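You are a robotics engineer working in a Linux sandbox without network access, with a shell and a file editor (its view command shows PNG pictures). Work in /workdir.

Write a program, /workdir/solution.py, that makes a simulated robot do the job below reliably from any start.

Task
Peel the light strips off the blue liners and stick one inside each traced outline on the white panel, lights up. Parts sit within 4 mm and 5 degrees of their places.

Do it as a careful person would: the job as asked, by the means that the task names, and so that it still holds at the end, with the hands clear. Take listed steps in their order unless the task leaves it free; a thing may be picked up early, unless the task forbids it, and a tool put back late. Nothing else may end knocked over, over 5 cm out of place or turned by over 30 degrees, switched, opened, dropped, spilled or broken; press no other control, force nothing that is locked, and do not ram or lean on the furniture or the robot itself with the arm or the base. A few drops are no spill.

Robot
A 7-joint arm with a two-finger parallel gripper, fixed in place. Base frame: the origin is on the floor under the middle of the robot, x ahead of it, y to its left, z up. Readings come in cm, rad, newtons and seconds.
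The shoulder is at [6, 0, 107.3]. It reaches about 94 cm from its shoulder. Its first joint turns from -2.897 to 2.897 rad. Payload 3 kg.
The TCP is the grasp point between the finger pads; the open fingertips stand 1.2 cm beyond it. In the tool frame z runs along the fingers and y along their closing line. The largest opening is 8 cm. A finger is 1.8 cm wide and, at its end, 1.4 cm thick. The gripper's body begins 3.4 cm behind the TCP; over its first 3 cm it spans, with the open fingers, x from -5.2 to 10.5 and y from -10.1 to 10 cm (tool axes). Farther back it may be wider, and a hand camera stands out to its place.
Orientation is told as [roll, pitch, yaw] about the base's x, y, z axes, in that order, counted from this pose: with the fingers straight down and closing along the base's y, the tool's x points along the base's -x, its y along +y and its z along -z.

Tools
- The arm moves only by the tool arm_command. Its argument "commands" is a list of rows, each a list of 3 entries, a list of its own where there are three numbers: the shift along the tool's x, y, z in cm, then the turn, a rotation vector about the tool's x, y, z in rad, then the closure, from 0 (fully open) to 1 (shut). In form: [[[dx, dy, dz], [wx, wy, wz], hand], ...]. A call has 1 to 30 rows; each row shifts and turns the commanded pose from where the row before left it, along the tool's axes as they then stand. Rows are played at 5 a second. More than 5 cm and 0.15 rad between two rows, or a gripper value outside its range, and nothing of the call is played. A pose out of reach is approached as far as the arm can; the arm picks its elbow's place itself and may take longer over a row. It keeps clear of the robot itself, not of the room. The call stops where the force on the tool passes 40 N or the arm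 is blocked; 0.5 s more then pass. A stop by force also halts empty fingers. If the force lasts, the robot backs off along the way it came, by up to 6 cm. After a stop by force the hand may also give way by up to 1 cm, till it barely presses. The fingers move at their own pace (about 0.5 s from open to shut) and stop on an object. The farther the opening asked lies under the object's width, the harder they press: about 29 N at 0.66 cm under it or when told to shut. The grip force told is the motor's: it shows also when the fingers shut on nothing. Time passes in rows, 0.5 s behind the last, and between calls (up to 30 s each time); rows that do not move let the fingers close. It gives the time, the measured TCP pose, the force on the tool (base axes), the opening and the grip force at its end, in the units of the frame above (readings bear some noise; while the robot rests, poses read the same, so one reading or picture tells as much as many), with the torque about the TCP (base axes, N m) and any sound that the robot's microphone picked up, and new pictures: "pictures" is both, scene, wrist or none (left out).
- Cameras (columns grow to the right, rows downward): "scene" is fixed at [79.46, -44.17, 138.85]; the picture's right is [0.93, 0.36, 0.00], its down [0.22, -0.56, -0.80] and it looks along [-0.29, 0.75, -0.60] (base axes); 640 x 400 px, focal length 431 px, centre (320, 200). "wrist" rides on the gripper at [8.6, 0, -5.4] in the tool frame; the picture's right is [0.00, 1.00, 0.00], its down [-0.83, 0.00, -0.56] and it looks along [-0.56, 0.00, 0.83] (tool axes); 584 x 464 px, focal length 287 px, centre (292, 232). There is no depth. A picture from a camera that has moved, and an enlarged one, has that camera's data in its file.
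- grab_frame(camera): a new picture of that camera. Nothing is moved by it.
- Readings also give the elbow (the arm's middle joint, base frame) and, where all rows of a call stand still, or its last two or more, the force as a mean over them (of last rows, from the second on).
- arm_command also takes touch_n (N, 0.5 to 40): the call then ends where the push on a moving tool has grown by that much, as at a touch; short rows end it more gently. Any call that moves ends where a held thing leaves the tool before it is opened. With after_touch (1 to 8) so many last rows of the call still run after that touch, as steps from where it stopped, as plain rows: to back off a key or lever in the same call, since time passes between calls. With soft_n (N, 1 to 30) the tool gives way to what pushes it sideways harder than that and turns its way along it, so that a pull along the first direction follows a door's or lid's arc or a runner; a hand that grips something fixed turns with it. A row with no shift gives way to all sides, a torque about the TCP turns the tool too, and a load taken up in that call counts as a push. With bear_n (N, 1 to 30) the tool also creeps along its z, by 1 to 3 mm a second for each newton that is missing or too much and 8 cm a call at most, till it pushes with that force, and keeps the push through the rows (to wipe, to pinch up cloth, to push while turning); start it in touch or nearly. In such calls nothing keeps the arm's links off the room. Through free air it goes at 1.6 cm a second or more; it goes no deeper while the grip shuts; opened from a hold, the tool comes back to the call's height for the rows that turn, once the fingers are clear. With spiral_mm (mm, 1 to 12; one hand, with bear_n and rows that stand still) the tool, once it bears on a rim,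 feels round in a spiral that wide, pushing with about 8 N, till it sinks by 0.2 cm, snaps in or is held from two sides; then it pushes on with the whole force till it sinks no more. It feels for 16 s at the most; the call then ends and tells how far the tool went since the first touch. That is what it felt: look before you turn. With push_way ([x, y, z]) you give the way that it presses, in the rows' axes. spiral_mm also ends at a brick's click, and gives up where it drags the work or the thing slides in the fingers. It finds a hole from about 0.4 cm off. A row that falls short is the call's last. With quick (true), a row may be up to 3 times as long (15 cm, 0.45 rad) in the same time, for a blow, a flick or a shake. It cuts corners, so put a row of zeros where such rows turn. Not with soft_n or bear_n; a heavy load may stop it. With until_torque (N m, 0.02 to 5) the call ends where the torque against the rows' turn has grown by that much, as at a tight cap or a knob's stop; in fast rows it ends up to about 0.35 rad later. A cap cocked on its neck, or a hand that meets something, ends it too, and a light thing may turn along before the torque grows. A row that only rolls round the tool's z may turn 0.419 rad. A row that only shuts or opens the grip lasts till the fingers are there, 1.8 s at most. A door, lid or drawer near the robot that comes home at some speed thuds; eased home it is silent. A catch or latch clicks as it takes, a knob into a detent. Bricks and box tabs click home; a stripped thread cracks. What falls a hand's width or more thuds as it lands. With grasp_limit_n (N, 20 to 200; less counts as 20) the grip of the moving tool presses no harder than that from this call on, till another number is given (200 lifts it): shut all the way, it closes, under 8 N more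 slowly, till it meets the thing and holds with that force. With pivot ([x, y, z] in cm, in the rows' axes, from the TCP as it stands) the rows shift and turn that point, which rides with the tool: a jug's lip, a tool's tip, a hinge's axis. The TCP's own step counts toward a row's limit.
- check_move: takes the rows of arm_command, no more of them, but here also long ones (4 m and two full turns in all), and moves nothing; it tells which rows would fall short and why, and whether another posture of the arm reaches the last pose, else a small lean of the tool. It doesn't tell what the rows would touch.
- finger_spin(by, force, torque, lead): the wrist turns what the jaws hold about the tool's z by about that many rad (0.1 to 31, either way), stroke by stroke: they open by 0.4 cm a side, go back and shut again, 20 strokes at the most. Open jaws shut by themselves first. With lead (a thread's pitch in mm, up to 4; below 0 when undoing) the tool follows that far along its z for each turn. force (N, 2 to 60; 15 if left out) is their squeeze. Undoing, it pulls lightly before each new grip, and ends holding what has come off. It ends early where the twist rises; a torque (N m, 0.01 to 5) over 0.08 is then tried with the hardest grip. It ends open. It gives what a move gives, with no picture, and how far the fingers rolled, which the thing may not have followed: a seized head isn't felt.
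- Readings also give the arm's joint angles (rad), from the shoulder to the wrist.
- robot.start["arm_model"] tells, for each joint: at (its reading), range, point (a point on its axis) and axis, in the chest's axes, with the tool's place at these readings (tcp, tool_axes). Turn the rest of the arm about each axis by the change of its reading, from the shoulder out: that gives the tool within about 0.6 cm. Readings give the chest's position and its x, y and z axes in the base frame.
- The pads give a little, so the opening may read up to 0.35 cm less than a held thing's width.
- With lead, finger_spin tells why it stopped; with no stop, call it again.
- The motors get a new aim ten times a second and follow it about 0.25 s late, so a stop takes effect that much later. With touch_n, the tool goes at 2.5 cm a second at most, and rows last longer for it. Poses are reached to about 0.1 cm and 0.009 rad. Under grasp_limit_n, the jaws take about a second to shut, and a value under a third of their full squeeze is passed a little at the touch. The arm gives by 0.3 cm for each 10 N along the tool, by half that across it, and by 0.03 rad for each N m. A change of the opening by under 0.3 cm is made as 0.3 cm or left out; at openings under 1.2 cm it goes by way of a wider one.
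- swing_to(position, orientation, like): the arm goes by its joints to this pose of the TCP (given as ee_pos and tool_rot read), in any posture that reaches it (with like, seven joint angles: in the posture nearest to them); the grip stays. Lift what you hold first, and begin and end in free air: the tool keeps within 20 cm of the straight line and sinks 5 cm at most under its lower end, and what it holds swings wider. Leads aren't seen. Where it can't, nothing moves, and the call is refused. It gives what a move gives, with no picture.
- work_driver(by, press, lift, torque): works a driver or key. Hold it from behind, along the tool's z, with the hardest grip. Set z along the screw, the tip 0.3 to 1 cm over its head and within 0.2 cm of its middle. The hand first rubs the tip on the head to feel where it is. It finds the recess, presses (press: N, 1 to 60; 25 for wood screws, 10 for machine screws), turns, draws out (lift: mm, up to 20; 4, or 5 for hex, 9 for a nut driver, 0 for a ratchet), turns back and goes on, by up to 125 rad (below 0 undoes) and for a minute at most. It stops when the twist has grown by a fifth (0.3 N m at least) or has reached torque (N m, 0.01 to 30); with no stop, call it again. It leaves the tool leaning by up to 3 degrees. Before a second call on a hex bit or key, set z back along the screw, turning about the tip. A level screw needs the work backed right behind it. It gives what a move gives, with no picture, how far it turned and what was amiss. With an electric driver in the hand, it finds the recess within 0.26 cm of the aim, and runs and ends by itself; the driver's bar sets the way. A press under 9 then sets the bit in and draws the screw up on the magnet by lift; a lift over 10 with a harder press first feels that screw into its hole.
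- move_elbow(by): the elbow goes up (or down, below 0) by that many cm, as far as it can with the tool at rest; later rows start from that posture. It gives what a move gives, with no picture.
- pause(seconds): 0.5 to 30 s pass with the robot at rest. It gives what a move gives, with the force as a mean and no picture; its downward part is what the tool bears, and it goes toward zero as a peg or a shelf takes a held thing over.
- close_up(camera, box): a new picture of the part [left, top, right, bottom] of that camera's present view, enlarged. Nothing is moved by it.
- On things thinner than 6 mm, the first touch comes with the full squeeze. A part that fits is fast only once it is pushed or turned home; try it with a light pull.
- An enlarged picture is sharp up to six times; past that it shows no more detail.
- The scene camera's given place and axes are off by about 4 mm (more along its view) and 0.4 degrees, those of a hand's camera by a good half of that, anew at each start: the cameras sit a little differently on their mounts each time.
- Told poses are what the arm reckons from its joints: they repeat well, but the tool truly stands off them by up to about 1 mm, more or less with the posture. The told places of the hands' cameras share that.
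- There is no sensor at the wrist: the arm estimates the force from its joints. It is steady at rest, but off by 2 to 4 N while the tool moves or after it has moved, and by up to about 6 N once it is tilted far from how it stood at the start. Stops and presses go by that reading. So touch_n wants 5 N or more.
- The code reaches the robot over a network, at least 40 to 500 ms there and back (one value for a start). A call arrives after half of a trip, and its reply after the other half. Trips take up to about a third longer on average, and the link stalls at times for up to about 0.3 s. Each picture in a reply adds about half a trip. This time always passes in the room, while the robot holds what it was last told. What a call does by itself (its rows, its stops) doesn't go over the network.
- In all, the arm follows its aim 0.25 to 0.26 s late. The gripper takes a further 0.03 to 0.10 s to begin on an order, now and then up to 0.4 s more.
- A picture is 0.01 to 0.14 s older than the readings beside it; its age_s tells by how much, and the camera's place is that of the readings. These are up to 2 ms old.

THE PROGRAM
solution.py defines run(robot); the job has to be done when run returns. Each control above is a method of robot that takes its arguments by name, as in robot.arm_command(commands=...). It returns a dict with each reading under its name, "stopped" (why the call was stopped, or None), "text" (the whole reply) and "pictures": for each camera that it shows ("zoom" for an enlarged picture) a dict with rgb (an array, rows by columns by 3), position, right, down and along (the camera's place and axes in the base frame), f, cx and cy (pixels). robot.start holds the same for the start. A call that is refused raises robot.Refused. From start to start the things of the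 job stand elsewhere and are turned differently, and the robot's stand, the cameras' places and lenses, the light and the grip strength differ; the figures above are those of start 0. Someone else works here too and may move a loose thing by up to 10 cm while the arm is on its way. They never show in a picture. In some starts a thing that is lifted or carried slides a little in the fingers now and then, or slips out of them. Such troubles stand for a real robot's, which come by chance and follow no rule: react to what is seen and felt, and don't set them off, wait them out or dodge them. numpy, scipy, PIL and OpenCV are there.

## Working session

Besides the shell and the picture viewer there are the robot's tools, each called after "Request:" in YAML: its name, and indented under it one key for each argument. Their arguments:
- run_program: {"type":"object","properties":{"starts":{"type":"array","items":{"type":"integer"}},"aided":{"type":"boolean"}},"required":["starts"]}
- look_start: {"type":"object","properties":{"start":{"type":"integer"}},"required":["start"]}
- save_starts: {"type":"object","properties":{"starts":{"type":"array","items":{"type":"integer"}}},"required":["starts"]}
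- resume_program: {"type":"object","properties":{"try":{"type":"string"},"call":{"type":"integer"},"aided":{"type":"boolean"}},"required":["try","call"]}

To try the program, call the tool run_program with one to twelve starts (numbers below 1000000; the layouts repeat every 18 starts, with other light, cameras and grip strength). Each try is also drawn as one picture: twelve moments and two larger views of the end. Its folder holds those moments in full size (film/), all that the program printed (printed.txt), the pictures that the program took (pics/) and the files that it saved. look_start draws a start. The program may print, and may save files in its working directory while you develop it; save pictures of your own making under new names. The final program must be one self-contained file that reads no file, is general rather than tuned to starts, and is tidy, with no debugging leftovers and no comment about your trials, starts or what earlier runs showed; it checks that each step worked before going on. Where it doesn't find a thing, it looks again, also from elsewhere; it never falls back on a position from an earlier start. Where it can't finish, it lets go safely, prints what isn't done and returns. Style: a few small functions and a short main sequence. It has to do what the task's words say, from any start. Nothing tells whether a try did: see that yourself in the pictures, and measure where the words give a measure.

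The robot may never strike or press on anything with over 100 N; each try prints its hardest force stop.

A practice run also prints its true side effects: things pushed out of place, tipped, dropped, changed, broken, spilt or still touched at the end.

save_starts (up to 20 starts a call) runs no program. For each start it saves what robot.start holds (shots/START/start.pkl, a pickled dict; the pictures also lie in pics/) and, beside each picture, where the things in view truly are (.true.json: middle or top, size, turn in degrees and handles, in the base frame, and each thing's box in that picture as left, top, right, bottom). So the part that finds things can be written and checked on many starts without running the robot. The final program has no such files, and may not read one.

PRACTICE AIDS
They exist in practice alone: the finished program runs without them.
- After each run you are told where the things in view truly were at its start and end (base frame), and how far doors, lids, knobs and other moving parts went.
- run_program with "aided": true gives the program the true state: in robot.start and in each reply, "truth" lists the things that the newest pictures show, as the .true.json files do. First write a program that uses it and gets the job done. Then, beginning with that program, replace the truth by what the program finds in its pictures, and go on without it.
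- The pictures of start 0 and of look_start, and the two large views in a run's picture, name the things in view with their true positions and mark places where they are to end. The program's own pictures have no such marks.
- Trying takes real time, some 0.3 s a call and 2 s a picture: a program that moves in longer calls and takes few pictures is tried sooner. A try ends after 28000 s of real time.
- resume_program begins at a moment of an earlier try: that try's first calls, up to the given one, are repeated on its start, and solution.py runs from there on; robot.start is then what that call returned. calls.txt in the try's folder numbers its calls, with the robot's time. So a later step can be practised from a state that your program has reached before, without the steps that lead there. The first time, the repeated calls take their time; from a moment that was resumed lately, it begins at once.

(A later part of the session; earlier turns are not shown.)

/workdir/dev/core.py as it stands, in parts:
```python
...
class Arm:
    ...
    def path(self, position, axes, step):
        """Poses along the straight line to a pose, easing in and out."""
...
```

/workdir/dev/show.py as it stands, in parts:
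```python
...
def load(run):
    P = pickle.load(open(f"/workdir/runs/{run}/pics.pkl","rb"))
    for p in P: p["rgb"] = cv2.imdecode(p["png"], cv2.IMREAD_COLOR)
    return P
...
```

```bash
cd /workdir; sed -n 400,800p dev/core.py
```

```text
    step, cos, sin = 0.1, abs(np.cos(angle)), abs(np.sin(angle))
    points = grid(panel.centre, panel.yaw + angle, (panel.length * cos + panel.width * sin) / 2,
                  (panel.length * sin + panel.width * cos) / 2, step)
    image = lines(points)
    for kind, length in LENGTH.items():
        score = frame_score(image, image, *(round((side / 2 + OUTLINE_MARGIN) / step) for side in (length, WIDTH)))
        peaks = (score > 0.2) & (score == cv2.dilate(score, np.ones((9, 9))))
        for value, point in zip(score[peaks], points[peaks]):
            yield value, Strip.of(kind, point, heading(panel.yaw + angle))


def find_outlines(pics, panel):
    """The places of the strips' tops, in the order of the instruction card: letter by letter, then the underline."""
    lines = line_map(pics, panel)
    candidates = [c for angle in np.radians(np.arange(180)) for c in outline_candidates(lines, panel, angle)]
    places = []
    for _, place in sorted(candidates, key=lambda c: -c[0]):
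        if all(other.distance(place.rim()).min() > 0 for other in places):
            def shifted(x):
                return nudged(place, np.array([x[0], x[1], 0, x[2] / place.length, 0]))

            def faintness(x):
                outline = replace(shifted(x), length=place.length + 2 * OUTLINE_MARGIN, width=WIDTH + 2 * OUTLINE_MARGIN)
                return -lines(outline.rim()[None]).mean()
            simplex = np.vstack([np.zeros(3), 0.07 * np.eye(3)])
            best = minimize(faintness, simplex[0], method="Nelder-Mead", options={"initial_simplex": simplex, "xatol": 0.003})
            places.append(shifted(best.x).moved(np.eye(3), HEIGHT * UP))

    def order(place):
        # Short bars are held by their ends, so they go before the stem that they meet, the farthest first.
        along, across = panel.local(place.centre)
        return place.kind == UNDERLINE, along - (place.length + 0.1 * across if place.kind == SHORT else 0)
    return sorted(places, key=order)


# ---------------------------------------------------------------- finding a strip that has tumbled over

def without_outlines(pic, places):
    """The picture's colours with the traced lines rubbed out."""
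    mask = np.zeros(pic["rgb"].shape[:2], np.uint8)
    for place in places:
        rim = replace(place, length=place.length + 2 * OUTLINE_MARGIN, width=WIDTH + 2 * OUTLINE_MARGIN).rim() - HEIGHT * UP
        columns, rows = project(pic, rim[in_view(pic, rim)]).round().astype(int).T
        mask[rows, columns] = 1
    rubbed = cv2.morphologyEx(pic["rgb"], cv2.MORPH_CLOSE, np.ones((7, 7)))
    return np.where(cv2.dilate(mask, np.ones((9, 9)))[..., None] > 0, rubbed, pic["rgb"])


def bars(pic, rgb, kind, z):
    """Scored pale rectangles of a strip's size at the level z, looked for beside each straight edge."""
    colours = np.log(cv2.GaussianBlur(rgb.astype(np.float32), (0, 0), 0.9) + 20)
    edges = np.minimum(cv2.morphologyEx(colours, cv2.MORPH_GRADIENT, np.ones((3, 3))).max(2) / 0.15, 1)
    flaws = np.maximum(edges / 2, (np.ptp(colours, axis=2) > 0.3) | (colours.max(2) < np.log(90)))
    segments = cv2.createLineSegmentDetector().detect(np.ascontiguousarray(rgb[..., 0]))[0]
    step, length = 0.11, LENGTH[kind]
    for a, b in on_level(pic, segments.reshape(-1, 2), z).reshape(-1, 2, 3):
        if 0.3 * length < np.linalg.norm(b - a) < 1.2 * length:
            points = grid((a + b) / 2, yaw_of(b - a), length, 1.6, step)
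            frame, inside = np.nan_to_num(sample(pic, edges, points)), np.nan_to_num(sample(pic, flaws, points), nan=1.0)
            frame[[0, -1]] = frame[:, [0, -1]] = 0
            k = round(length / 2 / step)
            score = frame_score(frame, inside, k, 5)[5:-5, k:-k]
            yield score.max(), Strip.of(kind, points[5:-5, k:-k].reshape(-1, 3)[score.argmax()], b - a, lit=False)


def find_unlit(pic, bench, kind, area):
    """The best match in the area for a strip of this kind that shows its back or a side; None if there is none."""
    rgb, best = without_outlines(pic, bench.places), (0.42, None)
    for z in (bench.liner.centre[2] + HEIGHT, bench.panel.centre[2] + HEIGHT):
        leds = on_level(pic, pic["leds"], z)
        for score, bar in bars(pic, rgb, kind, z):
            if score > best[0] and area.distance(bar.centre) < 0 and np.sum(bar.distance(leds) < -0.2) < 2:
                bar.centre = on_level(pic, project(pic, bar.centre[None]), bench.floor(bar.centre) + HEIGHT)[0]
                if bench.may_lie_at(bar.centre) and all(np.median(s.distance(bar.leds())) > 0.5 for s in bench.strips):
                    best = (score, bar)
    return best[1]


# ---------------------------------------------------------------- the arm

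class Arm:
    def __init__(self, robot):
        self.robot = robot
        self.shoulder = np.add(robot.start["chest position"], robot.start["arm_model"]["point"][1])
        self.mount = np.zeros(6)
        self.closure = 0.0
        self.read(robot.start)

    def read(self, reply):
        self.position = np.array(reply["ee_pos"], float)
        self.axes = Rotation.from_euler("xyz", reply["tool_rot"]).as_matrix() @ FINGERS_DOWN
        self.opening, self.joints = reply["opening"], reply["joint angles"]
        return reply

    @property
    def holding(self):
        return self.closure == 1.0 and self.opening > 0.5

    def bearing(self, point):
        return yaw_of(point - self.shoulder)

    def lean_and_yaw(self, position, axes):
        """The tool's lean as a rotation vector, and its yaw within the range of the last joint."""
        lean = turn_between(-UP, axes[:, 2])
        middle = self.bearing(position) + np.pi / 4
        return lean, middle + wrap(yaw_of(-turn(-lean) @ axes[:, 0]) - middle)

    def twist(self, position, axes):
        return self.lean_and_yaw(position, axes)[1] - self.bearing(position)

    def reaches(self, position, axes):
        outward = position - self.shoulder
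        sideways = outward - (outward @ axes[:, 2]) * axes[:, 2]
        wrist = outward - TCP_TO_WRIST * axes[:, 2] - WRIST_OFFSET * sideways / np.linalg.norm(sideways)
        return WRIST_REACH[0] < np.linalg.norm(wrist) < WRIST_REACH[1] and TWIST_RANGE[0] < self.twist(position, axes) < TWIST_RANGE[1]

    def eased(self, position, by):
        """The position shifted, on the level, toward the middle of the arm's range."""
        radius = np.linalg.norm((position - self.shoulder)[:2])
        return position + np.clip(EASY_RADIUS - radius, -by, by) * heading(self.bearing(position))

    def within_reach(self, position, axes):
        return next((p for p in (self.eased(position, by) for by in range(40)) if self.reaches(p, axes)), position)

    def path(self, position, axes, step):
        """Poses along the straight line to a pose, easing in and out."""
        (lean0, yaw0), (lean1, yaw1) = self.lean_and_yaw(self.position, self.axes), self.lean_and_yaw(position, axes)
        count = 1 + int(1.25 * max(np.linalg.norm(position - self.position) / step,
                                   (abs(yaw1 - yaw0) + np.linalg.norm(lean1 - lean0)) / 0.14))
        shares = np.arange(1, count + 1) / count
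        shares -= 0.24 * np.sin(2 * np.pi * shares) / (2 * np.pi)
        return [(self.position + t * (position - self.position),
                 turn(lean0 + t * (lean1 - lean0)) @ tool_axes(yaw0 + t * (yaw1 - yaw0))) for t in shares]

    def play(self, poses, **options):
        """Goes through these poses, one a row, and tells why it was stopped, if it was."""
        rows = [[(a0.T @ (p1 - p0)).tolist(), Rotation.from_matrix(a0.T @ a1).as_rotvec().tolist(), self.closure]
                for (p0, a0), (p1, a1) in zip([(self.position, self.axes)] + poses, poses)]
        for first in range(0, len(rows), 30):
            stopped = self.read(self.robot.arm_command(commands=rows[first:first + 30], **options))["stopped"]
            if stopped:
                return stopped
        return None

    def shift_through(self, shifts):
        return self.play([(self.position + shift, self.axes) for shift in shifts])

    def move(self, position, axes=None, step=4.8):
        axes = self.axes if axes is None else axes
        for _ in range(3):
            stopped = self.play(self.path(position, axes, step))
            if stopped:
                raise Setback(stopped)
            if np.linalg.norm(self.position - position) < 0.3:
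                return
        raise Setback("the arm did not reach its aim")

    def rise_to(self, z):
        if self.position[2] < z - 0.3:
            self.move(np.append(self.position[:2], z), step=3.0)

    def back_off(self, z):
        """Lifts the tool to the level z and toward an easier posture, as far as that goes."""
        self.shift_through([1.5 * UP, 3.0 * UP])
        aim = self.eased(self.position, 10.0)
        self.play(self.path(np.append(aim[:2], max(z, aim[2])), self.axes, 3.0))

    def straighten(self, z):
        """Swings the elbow back, with the tool at the level z, if it has wandered sideways."""
        if abs(self.joints[2]) > 1.0:
            self.back_off(z)
            bearing = self.bearing(self.position)
            self.read(self.robot.swing_to(position=self.position.tolist(), orientation=[0.0, 0.0, float(bearing)],
                                          like=[float(bearing), 0.0, 0.0, 2.2, 0.0, 0.9, 0.0]))

    def feel_to(self, position):
        """Goes gently toward a position and tells whether the tool touched something; a true touch comes twice."""
        for _ in range(4):
            before = self.position
            if not self.play(self.path(position, self.axes, 0.25), touch_n=6):
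                return False
            if np.linalg.norm(self.position - before) < 0.15:
                break
        return True

    def feel_down_to(self, z):
        return self.feel_to(np.append(self.position[:2], z))

    def press(self):
        """Presses down with about 10 N for a second, through the arm's own give."""
        self.shift_through(np.outer([0.15, 0.3, 0.3, 0.3, 0.3, 0.3, 0.3, 0.15, 0.0], -UP))

    def open_to(self, opening):
        closure = float(np.clip(1 - opening / FULL_OPENING, 0, 1))
        if closure != self.closure:
            self.closure = closure
            self.shift_through([np.zeros(3)])

    def picture(self):
        self.read(self.robot.pause(seconds=0.5))
        pic = dict(self.robot.grab_frame(camera="wrist")["pictures"]["wrist"], tool=self.axes, opening=self.opening)
        pic["leds"], pic["led_areas"] = find_leds(pic)
        return remounted(pic, self.mount)

    def view_from(self, camera, yaw, pitch):
        """A picture from this place of the camera, or from as near to it as the arm reaches."""
        axes = tool_axes(yaw, pitch)
        position = self.within_reach(camera - axes @ CAMERA, axes)
        self.rise_to(min(position[2], self.position[2] + 8))
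        self.move(position, axes)
        return self.picture()


# ---------------------------------------------------------------- what lies where

@dataclass
class Bench:
    """What is known of the panel, the long liner before it, the places for the strips and the strips."""
    panel: Slab
    liner: Slab
    places: list
    strips: list = field(default_factory=list)
    tries: Counter = field(default_factory=Counter)        # strips put down, by place
    failed_grips: list = field(default_factory=list)
    given_up: int = 0                                      # strips that the last search did not find

    def floor(self, point):
        """The level of the panel, the liner or the table under a point."""
        if self.panel.distance(point) < 0:
            return self.panel.centre[2]
        return self.liner.centre[2] - LINER_THICKNESS * (self.liner.distance(point) > 0)

    def into_card(self, points):
        """How deep points reach into the room kept free for the instruction card, which leans back behind the panel."""
        along, across = self.panel.local(points)
        depth = across - self.panel.width / 2 - 0.5 - 0.45 * (points[:, 2] - self.panel.centre[2])
        return max(np.minimum(depth, 0.7 * self.panel.length - np.abs(along)).max(), 0.0)

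    def may_lie_at(self, point):
        """Whether a point is on the part of the table where strips can be, and no grip has failed there time and again."""
        return -38 < self.panel.local(point)[1] < self.panel.width / 2 + 5 and self.failures_at(point, 2.0) < 6

    def failures_at(self, point, radius):
        return sum(np.linalg.norm((point - p)[:2]) < radius for p in self.failed_grips)

    def lit_strips(self, pic):
        """The strips whose LEDs a picture shows, facing up."""
        for rough, slots, pixels in led_rows(pic, self.panel.centre[2] + HEIGHT / 2):
            top = self.floor(rough.centre) + HEIGHT
            centre = on_level(pic, project(pic, rough.centre[None]), top)[0]
            strip = fit_strip(pic, replace(rough, centre=centre), slots, pixels)
            on_its_side = self.panel.distance(centre) < -2 and strip.seen_from < 20 and strip.centre[2] < top - 0.27
            if self.may_lie_at(centre) and not on_its_side:
                yield strip

    def update(self, pic):
        """Takes in the strips that a picture shows and forgets those that are plainly gone; gives those shown."""
        seen = list(self.lit_strips(pic))
        self.strips = [s for s in self.strips if not s.lit or still_there(s, pic)]
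        for strip in seen:
            known = [s for s in self.strips if np.median(s.distance(strip.leds())) < 0.5 and s not in seen]
            if not any(outweighs(s, strip) for s in known):
                self.strips = [s for s in self.strips if s not in known] + [strip]
        return seen

    def add_unlit(self, pic, kind, area):
        strip = find_unlit(pic, self, kind, area)
        if strip:
            self.strips.append(strip)
        return strip

    def missing(self):
        """The kinds of the strips that are not accounted for, the longest first."""
        return sorted((Counter(p.kind for p in self.places) - Counter(s.kind for s in self.strips)).elements(), reverse=True)

    def home(self, strip):
        return next((p for p in self.places if p.kind == strip.kind and p.misfit(strip) < 1.5), None)

    def open_places(self):
        filled = [self.home(s) for s in self.strips if s.settled]
        return [p for p in self.places if p not in filled]

    def loose(self, kind):
        return [s for s in self.strips if s.kind == kind and not s.settled]

    def in_the_way(self, place):
        """The strips that have to be dealt with before this place can be filled."""
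        return [s for s in self.strips if place.distance(s.rim()).min() < 2.2 and (place.kind == SHORT or not s.settled)]

    def raised(self, strip):
        """Whether a strip on the panel rests on something else."""
        return strip.ends[:, 2].max() > self.panel.centre[2] + HEIGHT + 0.5

    def approve(self, strip):
        """Marks a strip that was seen from close by as settled, if it lies well inside an outline."""
        place = self.home(strip)
        if place and strip.lit and not self.raised(strip):
            strip.settled = strip.misfit(place) < TOLERANCES[np.clip(self.tries[place] - 1, 0, 2)]
        return strip.settled

    def rims(self, without):
        return np.concatenate([thing.rim() for thing in self.strips + [self.panel] if thing is not without])

    def obstacles(self, spot, strip):
        """Points on the rims of what stands up around a spot where this strip lies or is to lie."""
        points = self.rims(strip)
        return points[(spot.distance(points) < 6) & (points[:, 2] > spot.ends[:, 2].min() - HEIGHT + TIP_GAP)]

    def roomiest(self, strip, spots):
        others = self.rims(strip)
        return max(spots, key=lambda s: min(s.distance(others).min(), 4.0) - 0.05 * abs(np.hypot(*s.centre[:2]) - EASY_RADIUS))

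    def free_spot(self, strip):
        """A roomy place on the liner, for putting a strip aside."""
        axes = [self.liner.axis, np.cross(UP, self.liner.axis)]
        spots = [Strip.of(strip.kind, self.liner.at(u) + HEIGHT * UP, axis) for axis in axes for u in range(-24, 25)]
        return self.roomiest(strip, [s for s in spots if self.liner.distance(s.ends).max() < 0])

    def rolling_spot(self, strip):
        """A roomy place on the table along the liner's front edge, for rolling a strip over that edge."""
        most = (self.liner.length - strip.length) / 2 - 3
        points = self.liner.at(np.arange(-most, most), -self.liner.width / 2 - WIDTH / 2 - 0.4) + HEIGHT * UP
        return self.roomiest(strip, [Strip.of(strip.kind, point, self.liner.axis) for point in points])


def still_there(strip, pic):
    """False if the picture plainly shows that the strip's LEDs are not where they were."""
    leds = strip.leds()
    leds = leds[in_view(pic, leds) & (np.linalg.norm(leds - pic["position"], axis=1) < 36)]
    if len(leds) < 2 or not len(pic["leds"]):
        return len(leds) < 2
    misses = cKDTree(pic["leds"]).query(project(pic, leds))[0] * ((leds - pic["position"]) @ pic["along"]) / pic["f"]
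    return np.median(misses) < (0.45 if strip.settled else 0.9)


def outweighs(known, seen):
    """Whether what is known of a strip is better than a new sight of it."""
    if known.kind != seen.kind:
        return known.kind > seen.kind and known.lit
    closer = known.settled or known.seen_from < 0.8 * seen.seen_from
    return closer and known.misfit(seen) < max(0.2, 0.012 * seen.seen_from)


# ---------------------------------------------------------------- planning a grip

@dataclass
class Hold:
    """A way to hold a strip: by its ends, or by its sides at an offset from its middle."""
    by_ends: bool
    offset: float
    sense: int          # 1 or -1, the hand's way round
    pitch: float
    roll: float = 0.0


@dataclass
class Grip:
    """The tool pose for a hold on a strip; the jaws span `width` and have `room` to either side of each finger."""
    strip: Strip
    hold: Hold
    position: np.ndarray
    axes: np.ndarray
    width: float
    room: float
    cost: float = np.inf

    @property
    def opening(self):
        return self.width + 2 * np.clip(self.room, 0.2, 0.6)


@dataclass
class Plan:
    grip: Grip
    release: Grip
    cost: float


def grip_at(arm, bench, strip, obstacles, hold):
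    """The grip for this hold; its cost tells how awkward it is, and is infinite if the arm cannot take it."""
    yaw = yaw_of(hold.sense * strip.axis) + hold.by_ends * np.pi / 2
    width = strip.length if hold.by_ends else WIDTH
    point = strip.at(hold.offset)
    along, across = Slab(point, heading(yaw), 0, 0).local(obstacles)
    beside = np.abs(along) - FINGER_HALF_WIDTH
    gap = np.abs(across) - width / 2 - FINGER_THICKNESS
    room = np.min(np.maximum(gap / 2, np.where(beside > 0, beside - 0.1, -np.inf)), initial=0.6)
    grip = Grip(strip, hold, point, tool_axes(yaw, hold.pitch, hold.roll), width, room)
    dip = FINGER_HALF_WIDTH * abs(np.sin(hold.pitch)) + (grip.opening / 2 + FINGER_THICKNESS) * abs(np.sin(hold.roll))
    grip.position = point + (max(TIP_GAP, 0.15 + dip) - HEIGHT) * UP - FINGER_TIP * grip.axes[:, 2]
    hand = grip.position + HAND_CORNERS @ grip.axes.T
    headroom = hand[:, 2].min() - bench.panel.centre[2]
    if arm.reaches(grip.position, grip.axes) and headroom > 0.3:
        grip.cost = (0.3 * abs(arm.twist(grip.position, grip.axes)) + 3 * bench.into_card(hand)
                     + 2 * max(HEIGHT + 0.5 - headroom, 0) + 4 * (0.6 - room) + 40 * max(0.25 - room, 0))
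    return grip


def release_at(arm, bench, goal, obstacles, hold):
    """The easier of the two ways round to put a strip that is held like this down at the goal."""
    return min((grip_at(arm, bench, replace(goal, axis=sign * goal.axis), obstacles, replace(hold, roll=0.0))
```

```bash
cd /workdir; sed -n 800,1200p dev/core.py; cat dev/devtail.py; cat dev/exp_scramble.py; cat dev/build.sh dev/brief.sh
```

```text
    return min((grip_at(arm, bench, replace(goal, axis=sign * goal.axis), obstacles, replace(hold, roll=0.0))
                for sign in (1, -1)), key=lambda grip: grip.cost)


def plan_move(arm, bench, strip, goal):
    """The easiest way to take a strip and put it down at the goal; the hand leans only where it has to."""
    here, there = bench.obstacles(strip, strip), bench.obstacles(goal, strip)
    most = strip.length / 2 - 1.0
    spots = [(False, offset) for offset in np.arange(-most, most + 0.01, 1.0 if strip.kind == UNDERLINE else 0.5)]
    if strip.kind == SHORT and strip.lit:
        spots.append((True, 0.0))
    for pitches, rolls in (([0], [0]), (range(-24, 25, 4), [0, -6, 6, -12, 12])):
        plans = []
        for (by_ends, offset), sense, pitch in product(spots, (1, -1), np.radians(pitches)):
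            release = release_at(arm, bench, goal, there, Hold(by_ends, offset, sense, pitch))
            swing = np.arccos(np.clip(strip.axis @ release.strip.axis, -1, 1))
            cost = (release.cost + 0.35 * abs(offset) + 0.1 * swing * (1 + abs(offset)) + 8 * abs(pitch)
                    + (strip.kind == SHORT and not by_ends))
            for roll in np.radians(rolls if np.isfinite(cost) and not by_ends else [0]):
                grip = grip_at(arm, bench, strip, here, replace(release.hold, roll=roll))
                plans.append(Plan(grip, release, cost + grip.cost + 20 * abs(roll) + 3 * bench.failures_at(grip.position, 1.2)))
        best = min(plans, key=lambda plan: plan.cost)
        if best.cost < 4:
            break
    return best


def plan_for(arm, bench, strip, place):
    """Takes the strip to the place if it suits and the way is clear; else aside, or to where it can be rolled over."""
    others = [s for s in bench.in_the_way(place) if s is not strip]
    if strip.kind != place.kind or others or (bench.home(strip) and bench.raised(strip)):
        return plan_move(arm, bench, strip, bench.free_spot(strip))
    if not strip.lit:
        spare = any(s.lit for s in bench.loose(strip.kind))
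        return plan_move(arm, bench, strip, bench.free_spot(strip) if spare else bench.rolling_spot(strip))
    direct = plan_move(arm, bench, strip, place)
    if direct.cost < 4:
        return direct
    spot = bench.free_spot(strip)
    aside, onward = plan_move(arm, bench, strip, spot), plan_move(arm, bench, spot, place)
    return aside if aside.cost + onward.cost + 1 < direct.cost else direct


def next_plan(arm, bench):
    """The first open place that can be worked on, and the plan for it."""
    for place in bench.open_places():
        blocking, loose = bench.in_the_way(place), bench.loose(place.kind)
        blocking.sort(key=lambda s: (not bench.raised(s), bench.home(s) is place))
        strips = blocking[:1] or [s for s in loose if s.lit] or loose
        # A strip is worth a full plan only if it is among the handiest.
        strips.sort(key=lambda s: -min(s.distance(bench.rims(s)).min(), 2.0) + 0.02 * np.linalg.norm(s.centre - place.centre))
        plans = []
        for strip in strips:
            plans.append(plan_for(arm, bench, strip, place))
            if plans[-1].cost < 1.5:
                break
        if any(np.isfinite(plan.cost) for plan in plans):
            return place, min(plans, key=lambda plan: plan.cost)
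    return None, None


# ---------------------------------------------------------------- looking

def locate_panel(arm, pictures):
    """The panel's rough place, and the picture from above that shows it."""
    blue = find_blue([pictures["scene"], pictures["wrist"]])
    arm.rise_to(arm.shoulder[2] + 2)
    for bearing in arm.bearing(arm.position) + np.array([0.0, -0.7, 0.7, -1.4, 1.4]):
        if blue is None and abs(bearing) < 2.4:
            blue = find_blue([arm.view_from(arm.shoulder + 45 * heading(bearing + side) + 14 * UP, bearing, 0.3)
                              for side in (-0.2, 0.2)])
    if blue is None:
        raise Setback("the liners were not found")
    bearing = arm.bearing(blue)
    for side, out in ((0, 3), (0.2, 3), (-0.2, 3), (0, -6), (0.35, 8), (-0.35, 8)):
        camera = arm.shoulder + turn(side * UP) @ (blue - arm.shoulder + out * heading(bearing)) + 48 * UP
        pic = arm.view_from(camera, bearing + side, 0.3)
        panel = find_panel(pic, blue)
        if panel:
            return panel, pic
    raise Setback("the panel was not found")


def view_over(arm, panel, along, across, height, yaw, pitch):
    """A picture from a place told in the panel's own frame."""
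    return arm.view_from(panel.at(along, across) + height * UP, panel.yaw + np.pi / 2 + yaw, pitch)


def survey(arm, pictures):
    """Finds the panel, the liner, the outlines and the strips, and calibrates the hand camera on the way."""
    panel, overview = locate_panel(arm, pictures)
    views = ((-16, -16, 24, -1.5, 0.0), (28, -18, 30, -0.6, 0.3), (0, -16, 28, 0.0, 0.58), (-24, -16, 30, 0.5, 0.4),
             (16, -17, 24, 1.5, 0.0), (0, -27, 22, 0.0, -0.1))
    pics = [view_over(arm, panel, *view) for view in views]
    arm.mount, strips = calibrate(pics, panel.centre[2] + HEIGHT / 2)
    pics, overview = [remounted(pic, arm.mount) for pic in pics], remounted(overview, arm.mount)
    liner_z = np.percentile([strip.centre[2] for strip in strips], 75) - HEIGHT
    panel.centre[2] = liner_z + HEIGHT / 2
    close = []
    for across in (-9, -13, -6):
        for along in np.array([-0.27, 0, 0.27]) * panel.length:
            pic = view_over(arm, panel, along, across, 21, 0.0, 0.17)
            close.append(dict(pic, ink=ink(pic)))
        panel.centre[2] = panel_height(close, panel)
        liner = find_liner([overview] + pics, panel, liner_z)
        panel = find_panel(overview, np.append(liner.centre[:2], panel.centre[2])) or panel
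        places = find_outlines(close, panel)
        if len(places) >= len(strips):
            break
    bench = Bench(panel, liner, places)
    for pic in [overview] + pics + close:
        bench.update(pic)
    return bench


def travel(arm, bench, position, axes, height, load=np.zeros((0, 3))):
    """Crosses the bench to a pose, at least this high, with the hand and its load well away from the card."""
    arm.rise_to(bench.panel.centre[2] + height)
    above = np.append(position[:2], max(bench.panel.centre[2] + height, position[2]))
    corners = np.concatenate([HAND_CORNERS, load])
    depths = [bench.into_card(p + corners @ a.T) for p, a in [(arm.position, arm.axes)] + arm.path(above, axes, 3.0)]
    if max(depths) > max(depths[0], depths[-1]) + 0.3:
        away = -(max(depths) + 1) * heading(bench.panel.yaw + np.pi / 2)
        arm.move(arm.within_reach(arm.position + away, arm.axes))
        arm.move(arm.within_reach(above + away, axes), axes)
    arm.move(above, axes)
    if position[2] < above[2] - 0.3:
        arm.move(position, axes)


def look_at(arm, bench, point, height):
    """A picture of the table around a point, as steeply from above as the arm reaches."""
    yaw = bench.panel.yaw + np.pi / 2
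    yaw += wrap(arm.bearing(point) - yaw) / 2
    for pitch in (0.3, 0.15, 0.0, -0.15, -0.3):
        axes = tool_axes(yaw, pitch)
        camera = np.append(point[:2], bench.panel.centre[2] + height) - height * np.tan(0.4 - pitch) * heading(yaw)
        if arm.reaches(camera - axes @ CAMERA, axes):
            break
    arm.rise_to(bench.panel.centre[2] + 12)
    arm.open_to(FULL_OPENING)
    travel(arm, bench, arm.within_reach(camera - axes @ CAMERA, axes), axes, 12)
    pic = arm.picture()
    bench.update(pic)
    return pic


def search(arm, bench):
    """Looks over the table, beginning near the hand, until every strip is accounted for, lights up or not."""
    views = [(along, across, 26) for along in (-30, -10, 10, 30) for across in (-24, -12, 0)]
    views += [(along, across, 40) for along in (-34, 0, 42) for across in (-18, -2)]
    views = [(bench.panel.at(along, across), height) for along, across, height in views]
    views.sort(key=lambda view: np.linalg.norm(view[0] - arm.position) + view[1])
    for point, height in views:
        pic = look_at(arm, bench, point, height)
        for kind in bench.missing():
            bench.add_unlit(pic, kind, Slab(point, bench.panel.axis, 56, 36))
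        if not bench.missing():
            break
    bench.given_up = len(bench.missing())


def inspect(arm, bench, grip):
    """Looks closely at where the grip's strip should lie; gives the strip of its kind that is there, if any."""
    strip, axes = grip.strip, tool_axes(arm.lean_and_yaw(grip.position, grip.axes)[1], grip.hold.pitch / 2)
    arm.rise_to(bench.panel.centre[2] + TRAVEL_HEIGHT)
    arm.open_to(max(grip.opening, 2.4))
    position = strip.centre + max(strip.length / 2 - 6.0, 0) * axes[:, 0] + max(6.5, 0.55 * strip.length) * UP
    for extra in (0, 6):
        travel(arm, bench, arm.within_reach(position + extra * (UP + axes[:, 0] / 3), axes), axes, TRAVEL_HEIGHT)
        pic = arm.picture()
        bench.strips = [s for s in bench.strips if s is not strip]
        near = [s for s in bench.update(pic) if s in bench.strips and s.kind == strip.kind and s.misfit(strip) < 2.0]
        if near:
            return min(near, key=strip.misfit)
        if (extra or not strip.lit) and bench.add_unlit(pic, strip.kind, replace(strip, length=8, width=6)):
            return bench.strips[-1]
    return None


def review(arm, bench):
    """Looks over the whole panel, so that any strip that has left its outline is noticed."""
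    for along in np.array([0.27, 0, -0.27]) * bench.panel.length:
        look_at(arm, bench, bench.panel.at(along, -1.0), 24)


# ---------------------------------------------------------------- handling a strip

def take(arm, bench, grip):
    """Grips a strip; gives its pose in the tool frame."""
    arm.open_to(grip.opening)
    travel(arm, bench, grip.position + 2.0 * UP, grip.axes, TRAVEL_HEIGHT - 2.0)
    bench.failed_grips.append(grip.position)
    for sideways in (0.0, 0.15, -0.15):
        position = grip.position + sideways * grip.axes[:, 1]
        arm.move(position + 1.3 * UP, grip.axes)
        touched = arm.feel_to(position)
        if arm.position[2] < position[2] + 0.35:
            break
    else:
        raise Setback("a finger came down on something")
    if touched:
        arm.shift_through([0.15 * UP])
    arm.open_to(0)
    bench.strips.remove(grip.strip)
    if abs(arm.opening - grip.width) > 0.55:
        raise Setback("the fingers did not find the strip")
    bench.failed_grips.pop()
    held = grip.strip.moved(arm.axes.T, -arm.axes.T @ arm.position)
    held.centre[1] = 0.0
    return held


def pose_for(held, release):
    """The tool pose, nearest to the planned one, that puts the held strip at its goal."""
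    goal = release.strip
    axes = turn(turn_between(release.axes @ held.axis, goal.axis)) @ release.axes
    return goal.centre - axes @ held.centre, axes


def carry(arm, bench, held, release):
    """Brings the held strip over its goal."""
    height = CARRY_HEIGHT + 2.0 * (held.kind == UNDERLINE)
    position, axes = pose_for(held, release)
    travel(arm, bench, np.append(position[:2], bench.panel.centre[2] + height), axes, height, held.ends)
    if not arm.holding:
        raise Setback("the strip has slipped out")


def stray_leds(bench, pic, held, goal):
    """How many LEDs a picture shows beside the goal that belong neither to a known strip nor to the held one."""
    points = on_level(pic, pic["leds"], goal.centre[2])
    stray = (goal.distance(points) < 3.0) & (held.distance(on_level(pic, pic["leds"], held.centre[2])) > 0.4)
    for strip in bench.strips:
        stray &= strip.distance(on_level(pic, pic["leds"], strip.centre[2])) > 0.4
    return np.sum(stray & (pic["led_areas"] > 20))


def aim(arm, bench, held, release):
    """Carries the strip over its goal and checks its seat in the fingers and the goal; gives its pose in the tool frame."""
    for _ in range(3):
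        carry(arm, bench, held, release)
        pic = arm.picture()
        found = find_held(pic, held.moved(arm.axes, arm.position), arm.position)
        if found is None or not arm.holding:
            raise Setback("the strip's lights are not seen between the fingers")
        if stray_leds(bench, pic, found, release.strip) >= 2:
            raise Setback("another strip lies in the way")
        before, held = held, found.moved(arm.axes.T, -arm.axes.T @ arm.position)
        if np.linalg.norm(held.at(np.array([-2, 2])) - before.at(np.array([-2, 2])), axis=1).max() < 0.3:
            break
    return held


def put_down(arm, bench, held, release):
    """Lowers the held strip till it touches, presses it on if that is in an outline, and lets go."""
    position, axes = pose_for(held, release)
    arm.move(position + (HEIGHT + 0.6) * UP, axes)
    arm.move(position + (HEIGHT + 0.4) * UP, axes)
    arm.feel_down_to(position[2] - 0.6)
    place = bench.home(release.strip)
    if not arm.holding:
        raise Setback("the strip has slipped out")
    if place and arm.position[2] > position[2] + 0.45:
        raise Setback("the strip came down on something")
    if place:
        arm.press()
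        bench.tries[place] += 1
    arm.open_to(min(release.opening, arm.opening + 0.9))
    bench.strips.append(replace(release.strip, lit=held.lit))


def roll_over(arm, bench, held, release):
    """Sets the strip down before the liner's edge and rolls it over that edge by a quarter turn with a fingertip."""
    width, inward, lever = arm.opening + 0.08, heading(bench.liner.yaw + np.pi / 2), 0.4
    position, axes = pose_for(held, release)
    position[2] = bench.liner.centre[2] + lever + FINGER_TIP
    arm.move(position + 1.5 * UP, axes)
    arm.feel_to(position)
    arm.open_to(2.6)
    if arm.feel_to(position + 2.0 * inward):
        # The fingertip follows its spot on the strip, which turns about the liner's edge, with a light squeeze.
        spoke = lever * UP - width * inward
        arm.shift_through([0.93 * turn(-angle * bench.liner.axis) @ spoke - spoke for angle in np.linspace(0, 1.5, 13)])
    bench.strips.append(replace(release.strip, centre=release.strip.centre + 1.2 * inward, lit=False))


def move_strip(arm, bench, plan):
    """Takes a strip to the plan's goal; if that fails, and the fingers still hold it, puts it aside on the liner."""
    held = take(arm, bench, plan.grip)
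    try:
        if held.lit:
            if arm.opening < WIDTH - 0.21:
                raise Setback("the strip lies on its side")
            put_down(arm, bench, aim(arm, bench, held, plan.release), plan.release)
        else:
            carry(arm, bench, held, plan.release)
            (roll_over if bench.liner.distance(plan.release.strip.centre) > 0 else put_down)(arm, bench, held, plan.release)
    except Setback:
        if arm.holding:
            trouble, spot = arm.position, bench.free_spot(held)
            aside = release_at(arm, bench, spot, bench.obstacles(spot, held), plan.grip.hold)
            carry(arm, bench, held, aside)
            put_down(arm, bench, replace(held, lit=False), aside)
            look_at(arm, bench, trouble, 24)
        raise
    if bench.raised(plan.grip.strip):
        look_at(arm, bench, plan.grip.strip.centre, 24)


def let_go(arm, bench):
    """Sets down whatever the fingers hold, opens them and lifts the hand clear."""
    if arm.holding:
        arm.feel_down_to(bench.floor(arm.position) + FINGER_TIP)
        arm.shift_through([0.15 * UP])
        arm.open_to(arm.opening + 0.8)
    if arm.position[2] < bench.panel.centre[2] + 10 or not arm.reaches(arm.position, arm.axes):
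        arm.back_off(bench.panel.centre[2] + 10)


# ---------------------------------------------------------------- the job

def step(arm, bench):
    """Looks closely at one strip and moves it if it has to be moved; False if there is nothing more to do."""
    arm.straighten(bench.panel.centre[2] + 30)
    if len(bench.missing()) > bench.given_up:
        search(arm, bench)
    place, plan = next_plan(arm, bench)
    if plan is None:
        review(arm, bench)
        return next_plan(arm, bench)[1] is not None or len(bench.missing()) > bench.given_up
    strip = inspect(arm, bench, plan.grip)
    if strip and not bench.approve(strip):
        plan = plan_for(arm, bench, strip, place)
        if np.isfinite(plan.cost):
            move_strip(arm, bench, plan)
    return True


def run(robot):
    arm = Arm(robot)
    try:
        bench = survey(arm, robot.start["pictures"])
    except (Setback, robot.Refused) as setback:
        print(f"Not done, no strip was stuck on: {setback}.")
        return
    for _ in range(8 * len(bench.places)):
        try:
            if not step(arm, bench):
                break
        except (Setback, robot.Refused) as setback:
            print(f"{setback}; looking again")
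            let_go(arm, bench)
            bench.given_up = 0
    let_go(arm, bench)
    for place in bench.open_places():
        print(f"Not done: the {NAME[place.kind]} strip at {place.centre[:2].round(1)}.")
    print(f"{len(bench.places) - len(bench.open_places())} of {len(bench.places)} outlines hold their strips.")


# ======== development logging only ========
import pickle, time, builtins
_LOG = open("log.txt", "w")
np.set_printoptions(suppress=True, precision=2, linewidth=220)
_state = {"truth": None, "clock": 0, "n": 0, "pics": []}
def _log(*a):
    builtins.print(f"[{_state['n']} {_state['clock']:.0f}s]", *a, file=_LOG, flush=True)
def print(*a):
    _log("PRINT", *a); builtins.print(*[str(x)[:110] for x in a])
def _s(s):
    if s is None: return "None"
    return f"{s.kind}{s.centre} yaw {np.degrees(s.yaw):.1f} slope {np.degrees(s.axis[2]):.1f}"
def _t(s):
    T = _state["truth"]
    if not T or s is None: return ""
    T = [t for t in (T if isinstance(T, list) else T["things"]) if abs(t["size"][0] - s.length) < 0.1]
    if not T: return ""
    t = min(T, key=lambda t: np.linalg.norm(np.array(t["centre"]) - s.centre))
    return f" | err {s.centre - t['centre'] - [0,0,0.5]} {(np.degrees(s.yaw) - t['yaw'] + 90) % 180 - 90:.1f} tilt {t['tilt']}"
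class _Robot:
    def __init__(s, r): s.r = r; s.start = r.start; s.Refused = r.Refused
    def __getattr__(s, name):
        def call(**kw):
            rep = getattr(s.r, name)(**kw); _state["n"] += 1
            _state["clock"] = rep.get("clock", _state["clock"])
            if name == "grab_frame": _state["truth"] = rep.get("truth")
            if name == "arm_command":
                extra = rep["text"].split("chest axes")[1].split("\n")[1:]
                _log("  cmd", len(kw["commands"]), rep["ee_pos"], rep["tool_rot"], "F", rep["ft_force"], "op", rep["opening"], "q", rep["joint angles"], "|".join(extra)[:200])
            return rep
        return call
def _wrap(name, after):
    f = globals()[name]
    def g(*a, **k):
        t = time.process_time(); r = f(*a, **k); after(r, time.process_time() - t, *a, **k); return r
    globals()[name] = g
def _after_survey(b, dt, arm, *a):
    _log("SURVEY cpu", round(dt), "mount", arm.mount[:3], np.degrees(arm.mount[3:]), "panel", b.panel.centre, round(np.degrees(b.panel.yaw), 2), round(b.panel.length, 1), round(b.panel.width, 1), "liner", b.liner.centre, round(b.liner.length, 1), round(b.liner.width, 1), len(b.places), len(b.strips))
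    for p in b.places: _log("  PLACE", _s(p))
    for p in b.strips: _log("  STRIP", _s(p), _t(p))
    pickle.dump([(p.kind, p.centre, p.yaw) for p in b.places], open("places.pkl", "wb"))
_wrap("survey", _after_survey)
_wrap("inspect", lambda r, dt, arm, bench, grip: _log("INSPECT", _s(r), r and ("lit" if r.lit else "UNLIT"), _t(r), "misfit", r and round(min(r.misfit(p) for p in bench.places if p.kind == r.kind), 2), "map", len(bench.strips), "" if r else "expected " + _s(grip.strip)))
_wrap("find_held", lambda r, dt, pic, guess, tcp: _log("HELD", _s(r), _t(r), "slid", r and pic["tool"].T @ (r.centre - guess.centre), r and np.degrees(pic["tool"].T @ (r.axis - guess.axis))))
_move_strip = move_strip
def move_strip(arm, bench, plan):
    h = plan.grip.hold
    _log("TAKE", _s(plan.grip.strip), "cost", round(plan.cost, 1), "ends" if h.by_ends else "side", "room", round(plan.grip.room, 2), "offset", h.offset, "pitch", round(np.degrees(h.pitch)), "roll", round(np.degrees(h.roll)), "goal", "PLACE" if bench.home(plan.release.strip) else "ASIDE", _s(plan.release.strip), "room", round(plan.release.room, 2))
    return _move_strip(arm, bench, plan)
_wrap("review", lambda r, dt, arm, bench: _log("REVIEW open", len(bench.open_places()), "map", len(bench.strips)))
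_search = search
def search(arm, bench):
    _log("SEARCH for", bench.missing()); _search(arm, bench); _log("SEARCH ended", bench.missing(), [_s(s) + _t(s) for s in bench.strips if not s.lit])
_wrap("roll_over", lambda r, dt, *a: _log("ROLLED"))
_wrap("find_unlit", lambda r, dt, *a: r and _log("UNLIT", _s(r) + _t(r), "cpu", round(dt, 1)))
_wrap("stray_leds", lambda r, dt, *a: r and _log("STRAY", r))
_wrap("next_plan", lambda r, dt, *a: dt > 2 and _log("PLAN cpu", round(dt, 1)))
_picture = Arm.picture
def _pic(self):
    p = _picture(self); _state["pics"].append(dict({k: v for k, v in p.items() if k != "rgb"}, call=_state["n"], truth=_state["truth"], tcp=self.position, png=cv2.imencode(".png", p["rgb"])[1])); return p
Arm.picture = _pic
_run = run
def run(robot):
    try: _run(_Robot(robot))
    finally: pickle.dump(_state["pics"], open("pics.pkl", "wb"))

# ======== experiment: overturn strips, then do the job ========
def scramble(robot, jobs):
    arm = Arm(robot); p0, a0 = arm.position, arm.axes
    bench = survey(arm, robot.start["pictures"])
    rng = np.random.default_rng(int(abs(p0[0]) * 1000)); done = []
    for kind, rolls, where in jobs(rng):
        try:
            cands = [s for s in bench.strips if s.kind == kind and s.lit and all(s.misfit(d) > 3 for d in done)]
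            if not cands: continue
            strip = min(cands, key=lambda s: abs(bench.liner.local(s.centre)[0]))
            for k in range(rolls + 1):
                arm.straighten(bench.panel.centre[2] + 30)
                strip.lit = strip.lit and k == 0
                seen = inspect(arm, bench, grip_at(arm, bench, strip, np.zeros((0, 3)), plan_move(arm, bench, replace(strip, lit=False), bench.free_spot(strip)).grip.hold))
                _log("SCRAMBLE", kind, k, "of", rolls, _s(seen), seen and seen.lit)
                if not seen: break
                strip = seen
                if k < rolls:
                    goal = bench.rolling_spot(strip)
                else:
                    for _ in range(3000):
                        v = {"panel": rng.uniform(-9, 8), "liner": rng.uniform(-23, -13), "edge": rng.uniform(-12, -8)}[where]
                        p = bench.panel.at(rng.uniform(-26, 20), v); p[2] = bench.floor(p) + HEIGHT
                        goal = Strip.of(kind, p, heading(rng.uniform(-3.14, 3.14)))
                        on_panel = bench.panel.distance(goal.rim()).min() < 0.3
                        if on_panel: goal.centre[2] = bench.panel.centre[2] + HEIGHT
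                        if all(goal.distance(s.rim()).min() > 2.2 for s in bench.strips if s is not strip) and bench.panel.local(goal.ends)[1].max() < 10 and bench.panel.local(goal.ends)[1].min() > -25 and (where != "liner" or not on_panel): break
                    done.append(goal)
                strip.lit = False
                plan = plan_move(arm, bench, strip, goal)
                if not np.isfinite(plan.cost): _log("SCRAMBLE no plan"); break
                held = take(arm, bench, plan.grip); _log("SCRAMBLE opening", arm.opening); carry(arm, bench, held, plan.release)
                (roll_over if k < rolls else put_down)(arm, bench, held, plan.release)
                strip = bench.strips[-1]; bench.tries.clear()
        except Setback as e:
            _log("SCRAMBLE setback", e); let_go(arm, bench)
    let_go(arm, bench)
    _log("SCRAMBLED", [_s(d) for d in done])
    bench.strips = [s for s in bench.strips if all(s.misfit(d) > 2.5 for d in done if d.kind == s.kind)]
    return arm, bench

def _jobs(rng):
    jobs = [(7, r, w) for r, w in zip(rng.permutation([1, 2, 3]), ("panel", "panel", "edge"))]
    jobs += [(3, r, w) for r, w in zip(rng.permutation([1, 2, 3]), ("panel", "liner"))]
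    return jobs + [(17, rng.integers(1, 4), "liner")]

_survey = survey
def run(robot):
    global survey
    try:
        r = _Robot(robot)
        arm0, bench = scramble(r, _jobs)
        def survey(arm, pictures):
            arm.__dict__.update(arm0.__dict__); return bench
        _run(r)
    finally: pickle.dump(_state["pics"], open("pics.pkl", "wb"))
#!/bin/bash
cd /workdir; cat dev/core.py dev/devtail.py > solution.py; python3 -m py_compile solution.py
#!/bin/bash
# brief.sh RUN FROM TO : short log
awk -F'[][ ]' -v a=${2:-0} -v b=${3:-99999} '$2>=a && $2<=b' /workdir/runs/$1/log.txt | grep -v "  cmd\|  PLACE\|  STRIP\|HELD [0-9]" | sed -E 's/ +\| err.*tilt/ T/; s/ slope -?0\.[0-9]//g; s/ [0-9]+s\]/]/; s/ room 0.6//g; s/ pitch 0 roll 0//; s/ offset -?0.0//; s/([0-9]\.[0-9])[0-9]/\1/g; s/ +/ /g; s/ yaw / /g; s/ cpu.*//' | cut -c1-${4:-130}
```

View /workdir/start0/pics/000_scene.png

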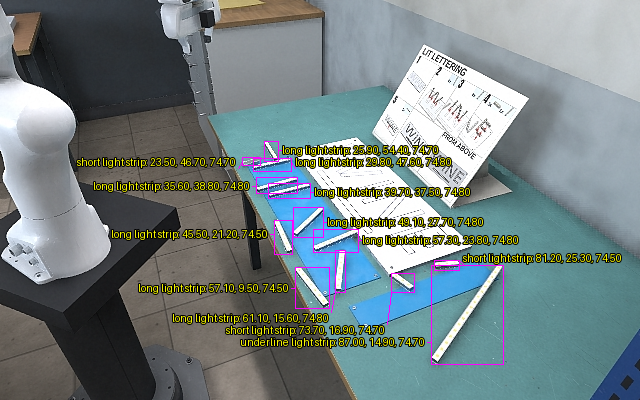

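```bash
cd /workdir; ls runs; cat dev/unlittest.py dev/litstats.py dev/show.py; nproc; cp dev/core.py dev/core_v2.py
```

```text
002_start1
003_start1
004_start1
005_start1
006_start1
008_start0
008_start19
008_start2
008_start21
008_start23
008_start25
008_start27
008_start28
008_start29
008_start4
008_start6
008_start8
009_start1
010_start0
010_start2
010_start5
010_start9
011_start1
012_start1
013_start1
014_start1
015_start16
016_start16
016_start9
017_start0
017_start16
017_start2
017_start9
018_start1
018_start19
018_start25
019_start1
019_start25
import sys, time, re, pickle; sys.path.insert(0,'/workdir/dev')
from core import *
from show import load
np.set_printoptions(suppress=True, precision=1, linewidth=200)
def bench_of(run):
    L = open(f'/workdir/runs/{run}/log.txt').read()
    m = re.search(r'panel \[([^]]*)\] (\S+) (\S+) (\S+) liner \[([^]]*)\] (\S+) (\S+)', L)
    v = lambda s: np.array(s.split(), float)
    pan = Slab(v(m[1]), heading(np.radians(float(m[2]))), float(m[3]), float(m[4]))
    liner = Slab(np.append(pan.at(0,-18.4)[:2], v(m[5])[2]), pan.axis, 53.3, 13)
    places = [Strip.of(k, c, heading(y)) for k, c, y in pickle.load(open(f'/workdir/runs/{run}/places.pkl','rb'))]
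    return Bench(pan, liner, places)
if __name__ == "__main__":
    ims = []
    for a in sys.argv[1:]:
        run, _, calls = a.partition(':'); P = load(run); b = bench_of(run)
        if calls: P = [min(P, key=lambda p: abs(p['call']-int(c))) for c in calls.split(',')]
        for p in P:
            if p['call'] < 36: continue
            b.strips = list(b.lit_strips(p)); t0 = time.time(); out = []
            im = p['rgb'][..., ::-1].copy()
            for kind in LENGTH:
                F = find_unlit(p, b, kind, Slab(b.panel.at(0,-10), b.panel.axis, 100, 46)); U = []
                for s in F:
                    if all(s.misfit(u) > 1 for u in U):
                        U.append(s); out.append(f"{kind}{s.centre[:2]}={s.score:.2f}")
                        for q in project(p, s.rim()): cv2.circle(im, tuple(int(x) for x in q+0.5), 0, (0,0,255), 1)
            if not calls: print(run, p['call'], *out)
            cv2.putText(im, f"{run} {p['call']}", (5,20), 0, 0.6, (0,0,255), 2); ims.append(im)
    if len(ims) <= 9:
        n = 2 if len(ims) <= 4 else 3
        while len(ims) % n: ims.append(ims[0]*0)
        cv2.imwrite("/workdir/dev/view.png", np.vstack([np.hstack(ims[i:i+n]) for i in range(0,len(ims),n)]))
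import sys; sys.path.insert(0,'/workdir/dev')
from unlittest import *
rows=[]
for run in sys.argv[1:]:
    b = bench_of(run)
    for p in pickle.load(open(f"/workdir/runs/{run}/pics.pkl","rb")):
        if p['call'] < 36 or not p['truth'] or p['opening'] < 1.3: continue
        p['rgb'] = np.zeros((464,584,3),np.uint8)
        for rough, slots, pixels in led_rows(p, b.panel.centre[2] + 0.5):
            top = b.floor(rough.centre) + HEIGHT
            centre = on_level(p, project(p, rough.centre[None]), top)[0]
            s = fit_strip(p, replace(rough, centre=centre), slots, pixels)
            rays = s.leds(slots) - p['position']; depth = rays @ p['along']
            exp = (0.47*p['f']/depth)**2 * np.abs(rays[:,2])/depth
            area = p['led_areas'][cKDTree(p['leds']).query(pixels)[1]]
            T = [t for t in p['truth'] if abs(t['size'][0]-s.length)<0.1 and np.linalg.norm((np.array(t['centre'])-s.centre)[:2])<1.5]
            label = 'none' if not T else 'lit' if T[0]['tilt']<45 else 'side'
            res = np.abs(project(p, s.leds(slots))-pixels).max()
            rows.append((label, s.kind, s.seen_from, s.centre[2]-top, np.median(area/exp), np.median(exp), res, b.panel.distance(s.centre)<-1, run, p['call']))
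for label in ('lit','side','none'):
  for short in (False, True):
    for lo,hi in ((0,19),(19,30),(30,99)):
        R = np.array([r[2:8] for r in rows if r[0]==label and (r[1]==3)==short and lo<r[2]<=hi], float)
        if len(R):
            q=lambda x: np.array2string(np.percentile(x,[0,2,50,98,100]),precision=2) if len(x) else ''
            print(label, 'S' if short else 'L', hi, len(R), 'dz', q(R[:,1]), 'dzP', q(R[R[:,5]>0,1]), 'ratio', q(R[:,2]), 'exp', np.percentile(R[:,3],[0,50]).round())
import pickle, sys, cv2, numpy as np
def load(run):
    P = pickle.load(open(f"/workdir/runs/{run}/pics.pkl","rb"))
    for p in P: p["rgb"] = cv2.imdecode(p["png"], cv2.IMREAD_COLOR)
    return P
if __name__ == "__main__":
    P = load(sys.argv[1]); calls = [int(a) for a in sys.argv[2:]]
    ims = []
    for c in calls:
        p = min(P, key=lambda p: abs(p["call"]-c)); im = p["rgb"][..., ::-1].copy()
        cv2.putText(im, str(p["call"]), (5,20), 0, 0.7, (0,0,255), 2); ims.append(im)
    while len(ims) % 2: ims.append(ims[0]*0)
    cv2.imwrite("/workdir/dev/view.png", np.vstack([np.hstack(ims[i:i+2]) for i in range(0,len(ims),2)]))
2
```

```bash
cd /workdir; python3 dev/litstats.py 017_start0 017_start16 017_start2 017_start9 018_start1 018_start19 018_start25 019_start1 019_start25 2>&1 | tail -20; python3 - <<'E'
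import sys; sys.path.insert(0,'dev')
from core import *
from show import load
P=load('019_start1')
ims=[]
for c in (705,818,353,672):
    p=min(P,key=lambda p:abs(p['call']-c)); im=p['rgb'][...,::-1].copy()
    v=int(p['cy']+0.255*p['f']); w=0.046*p['f']*p['opening']
    cv2.line(im,(0,v),(584,v),(0,0,255),1)
    for s in(-1,1): cv2.line(im,(int(p['cx']+s*w),v),(int(p['cx']+s*w),464),(0,0,255),1)
    cv2.putText(im,f"{p['call']} op {p['opening']}",(5,20),0,0.6,(0,0,255),2); ims.append(im)
cv2.imwrite('dev/view.png',np.vstack([np.hstack(ims[:2]),np.hstack(ims[2:])]))
E
```

```text
lit L 19 187 dz [-0.11 -0.1  -0.05  0.12  0.27] dzP [-0.11 -0.09 -0.05  0.02  0.04] ratio [0.72 0.73 0.79 0.95 0.96] exp [53. 70.]
lit L 30 445 dz [-0.09 -0.07 -0.01  0.13  0.28] dzP [-0.09 -0.07 -0.01  0.03  0.04] ratio [0.56 0.65 0.79 0.95 1.1 ] exp [13. 29.]
lit L 99 215 dz [-0.09 -0.07 -0.01  0.17  0.22] dzP [-0.09 -0.07 -0.01  0.04  0.05] ratio [0.61 0.69 0.81 1.22 1.42] exp [11. 25.]
lit S 19 167 dz [-0.11 -0.09 -0.04  0.2   0.73] dzP [-0.11 -0.09 -0.05 -0.01  0.01] ratio [0.55 0.72 0.8  0.99 1.02] exp [40. 68.]
lit S 30 154 dz [-0.08 -0.07 -0.01  0.16  0.28] dzP [-0.08 -0.07 -0.01  0.02  0.03] ratio [0.55 0.57 0.78 0.97 1.04] exp [18. 34.]
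lit S 99 60 dz [-0.09 -0.07 -0.    0.33  0.35] dzP [-0.09 -0.08 -0.01  0.01  0.03] ratio [0.66 0.73 0.86 1.45 1.62] exp [ 9. 21.]
side L 19 2 dz [-0.38 -0.37 -0.06  0.25  0.27] dzP  ratio [0.29 0.3  0.4  0.51 0.51] exp [62. 67.]
side L 30 4 dz [-0.42 -0.42 -0.4  -0.32 -0.32] dzP [-0.42 -0.42 -0.41 -0.4  -0.4 ] ratio [0.36 0.37 0.51 0.53 0.53] exp [25. 35.]
side S 19 59 dz [-0.44 -0.43 -0.37 -0.04  0.05] dzP [-0.44 -0.43 -0.37 -0.31 -0.31] ratio [0.33 0.34 0.36 0.4  0.52] exp [ 66. 122.]
side S 30 13 dz [-0.37 -0.34 -0.17  0.07  0.08] dzP [-0.37 -0.37 -0.29 -0.21 -0.2 ] ratio [0.21 0.21 0.26 0.46 0.46] exp [30. 45.]
none L 19 2 dz [-1.4  -1.4  -1.37 -1.33 -1.33] dzP  ratio [0.18 0.18 0.18 0.18 0.18] exp [122. 123.]
none S 19 2 dz [-0.86 -0.85 -0.6  -0.36 -0.35] dzP  ratio [0.29 0.3  0.68 1.06 1.08] exp [107. 118.]
none S 30 5 dz [-1.39 -1.29 -0.12 -0.08 -0.08] dzP [-0.12 -0.12 -0.11 -0.08 -0.08] ratio [0.22 0.27 0.9  1.33 1.36] exp [13. 46.]
none S 99 32 dz [-1.06 -0.8   0.13  1.94  2.18] dzP [-0.19 -0.19 -0.19 -0.19 -0.19] ratio [0.49 0.52 0.89 4.75 5.01] exp [ 6. 14.]
```

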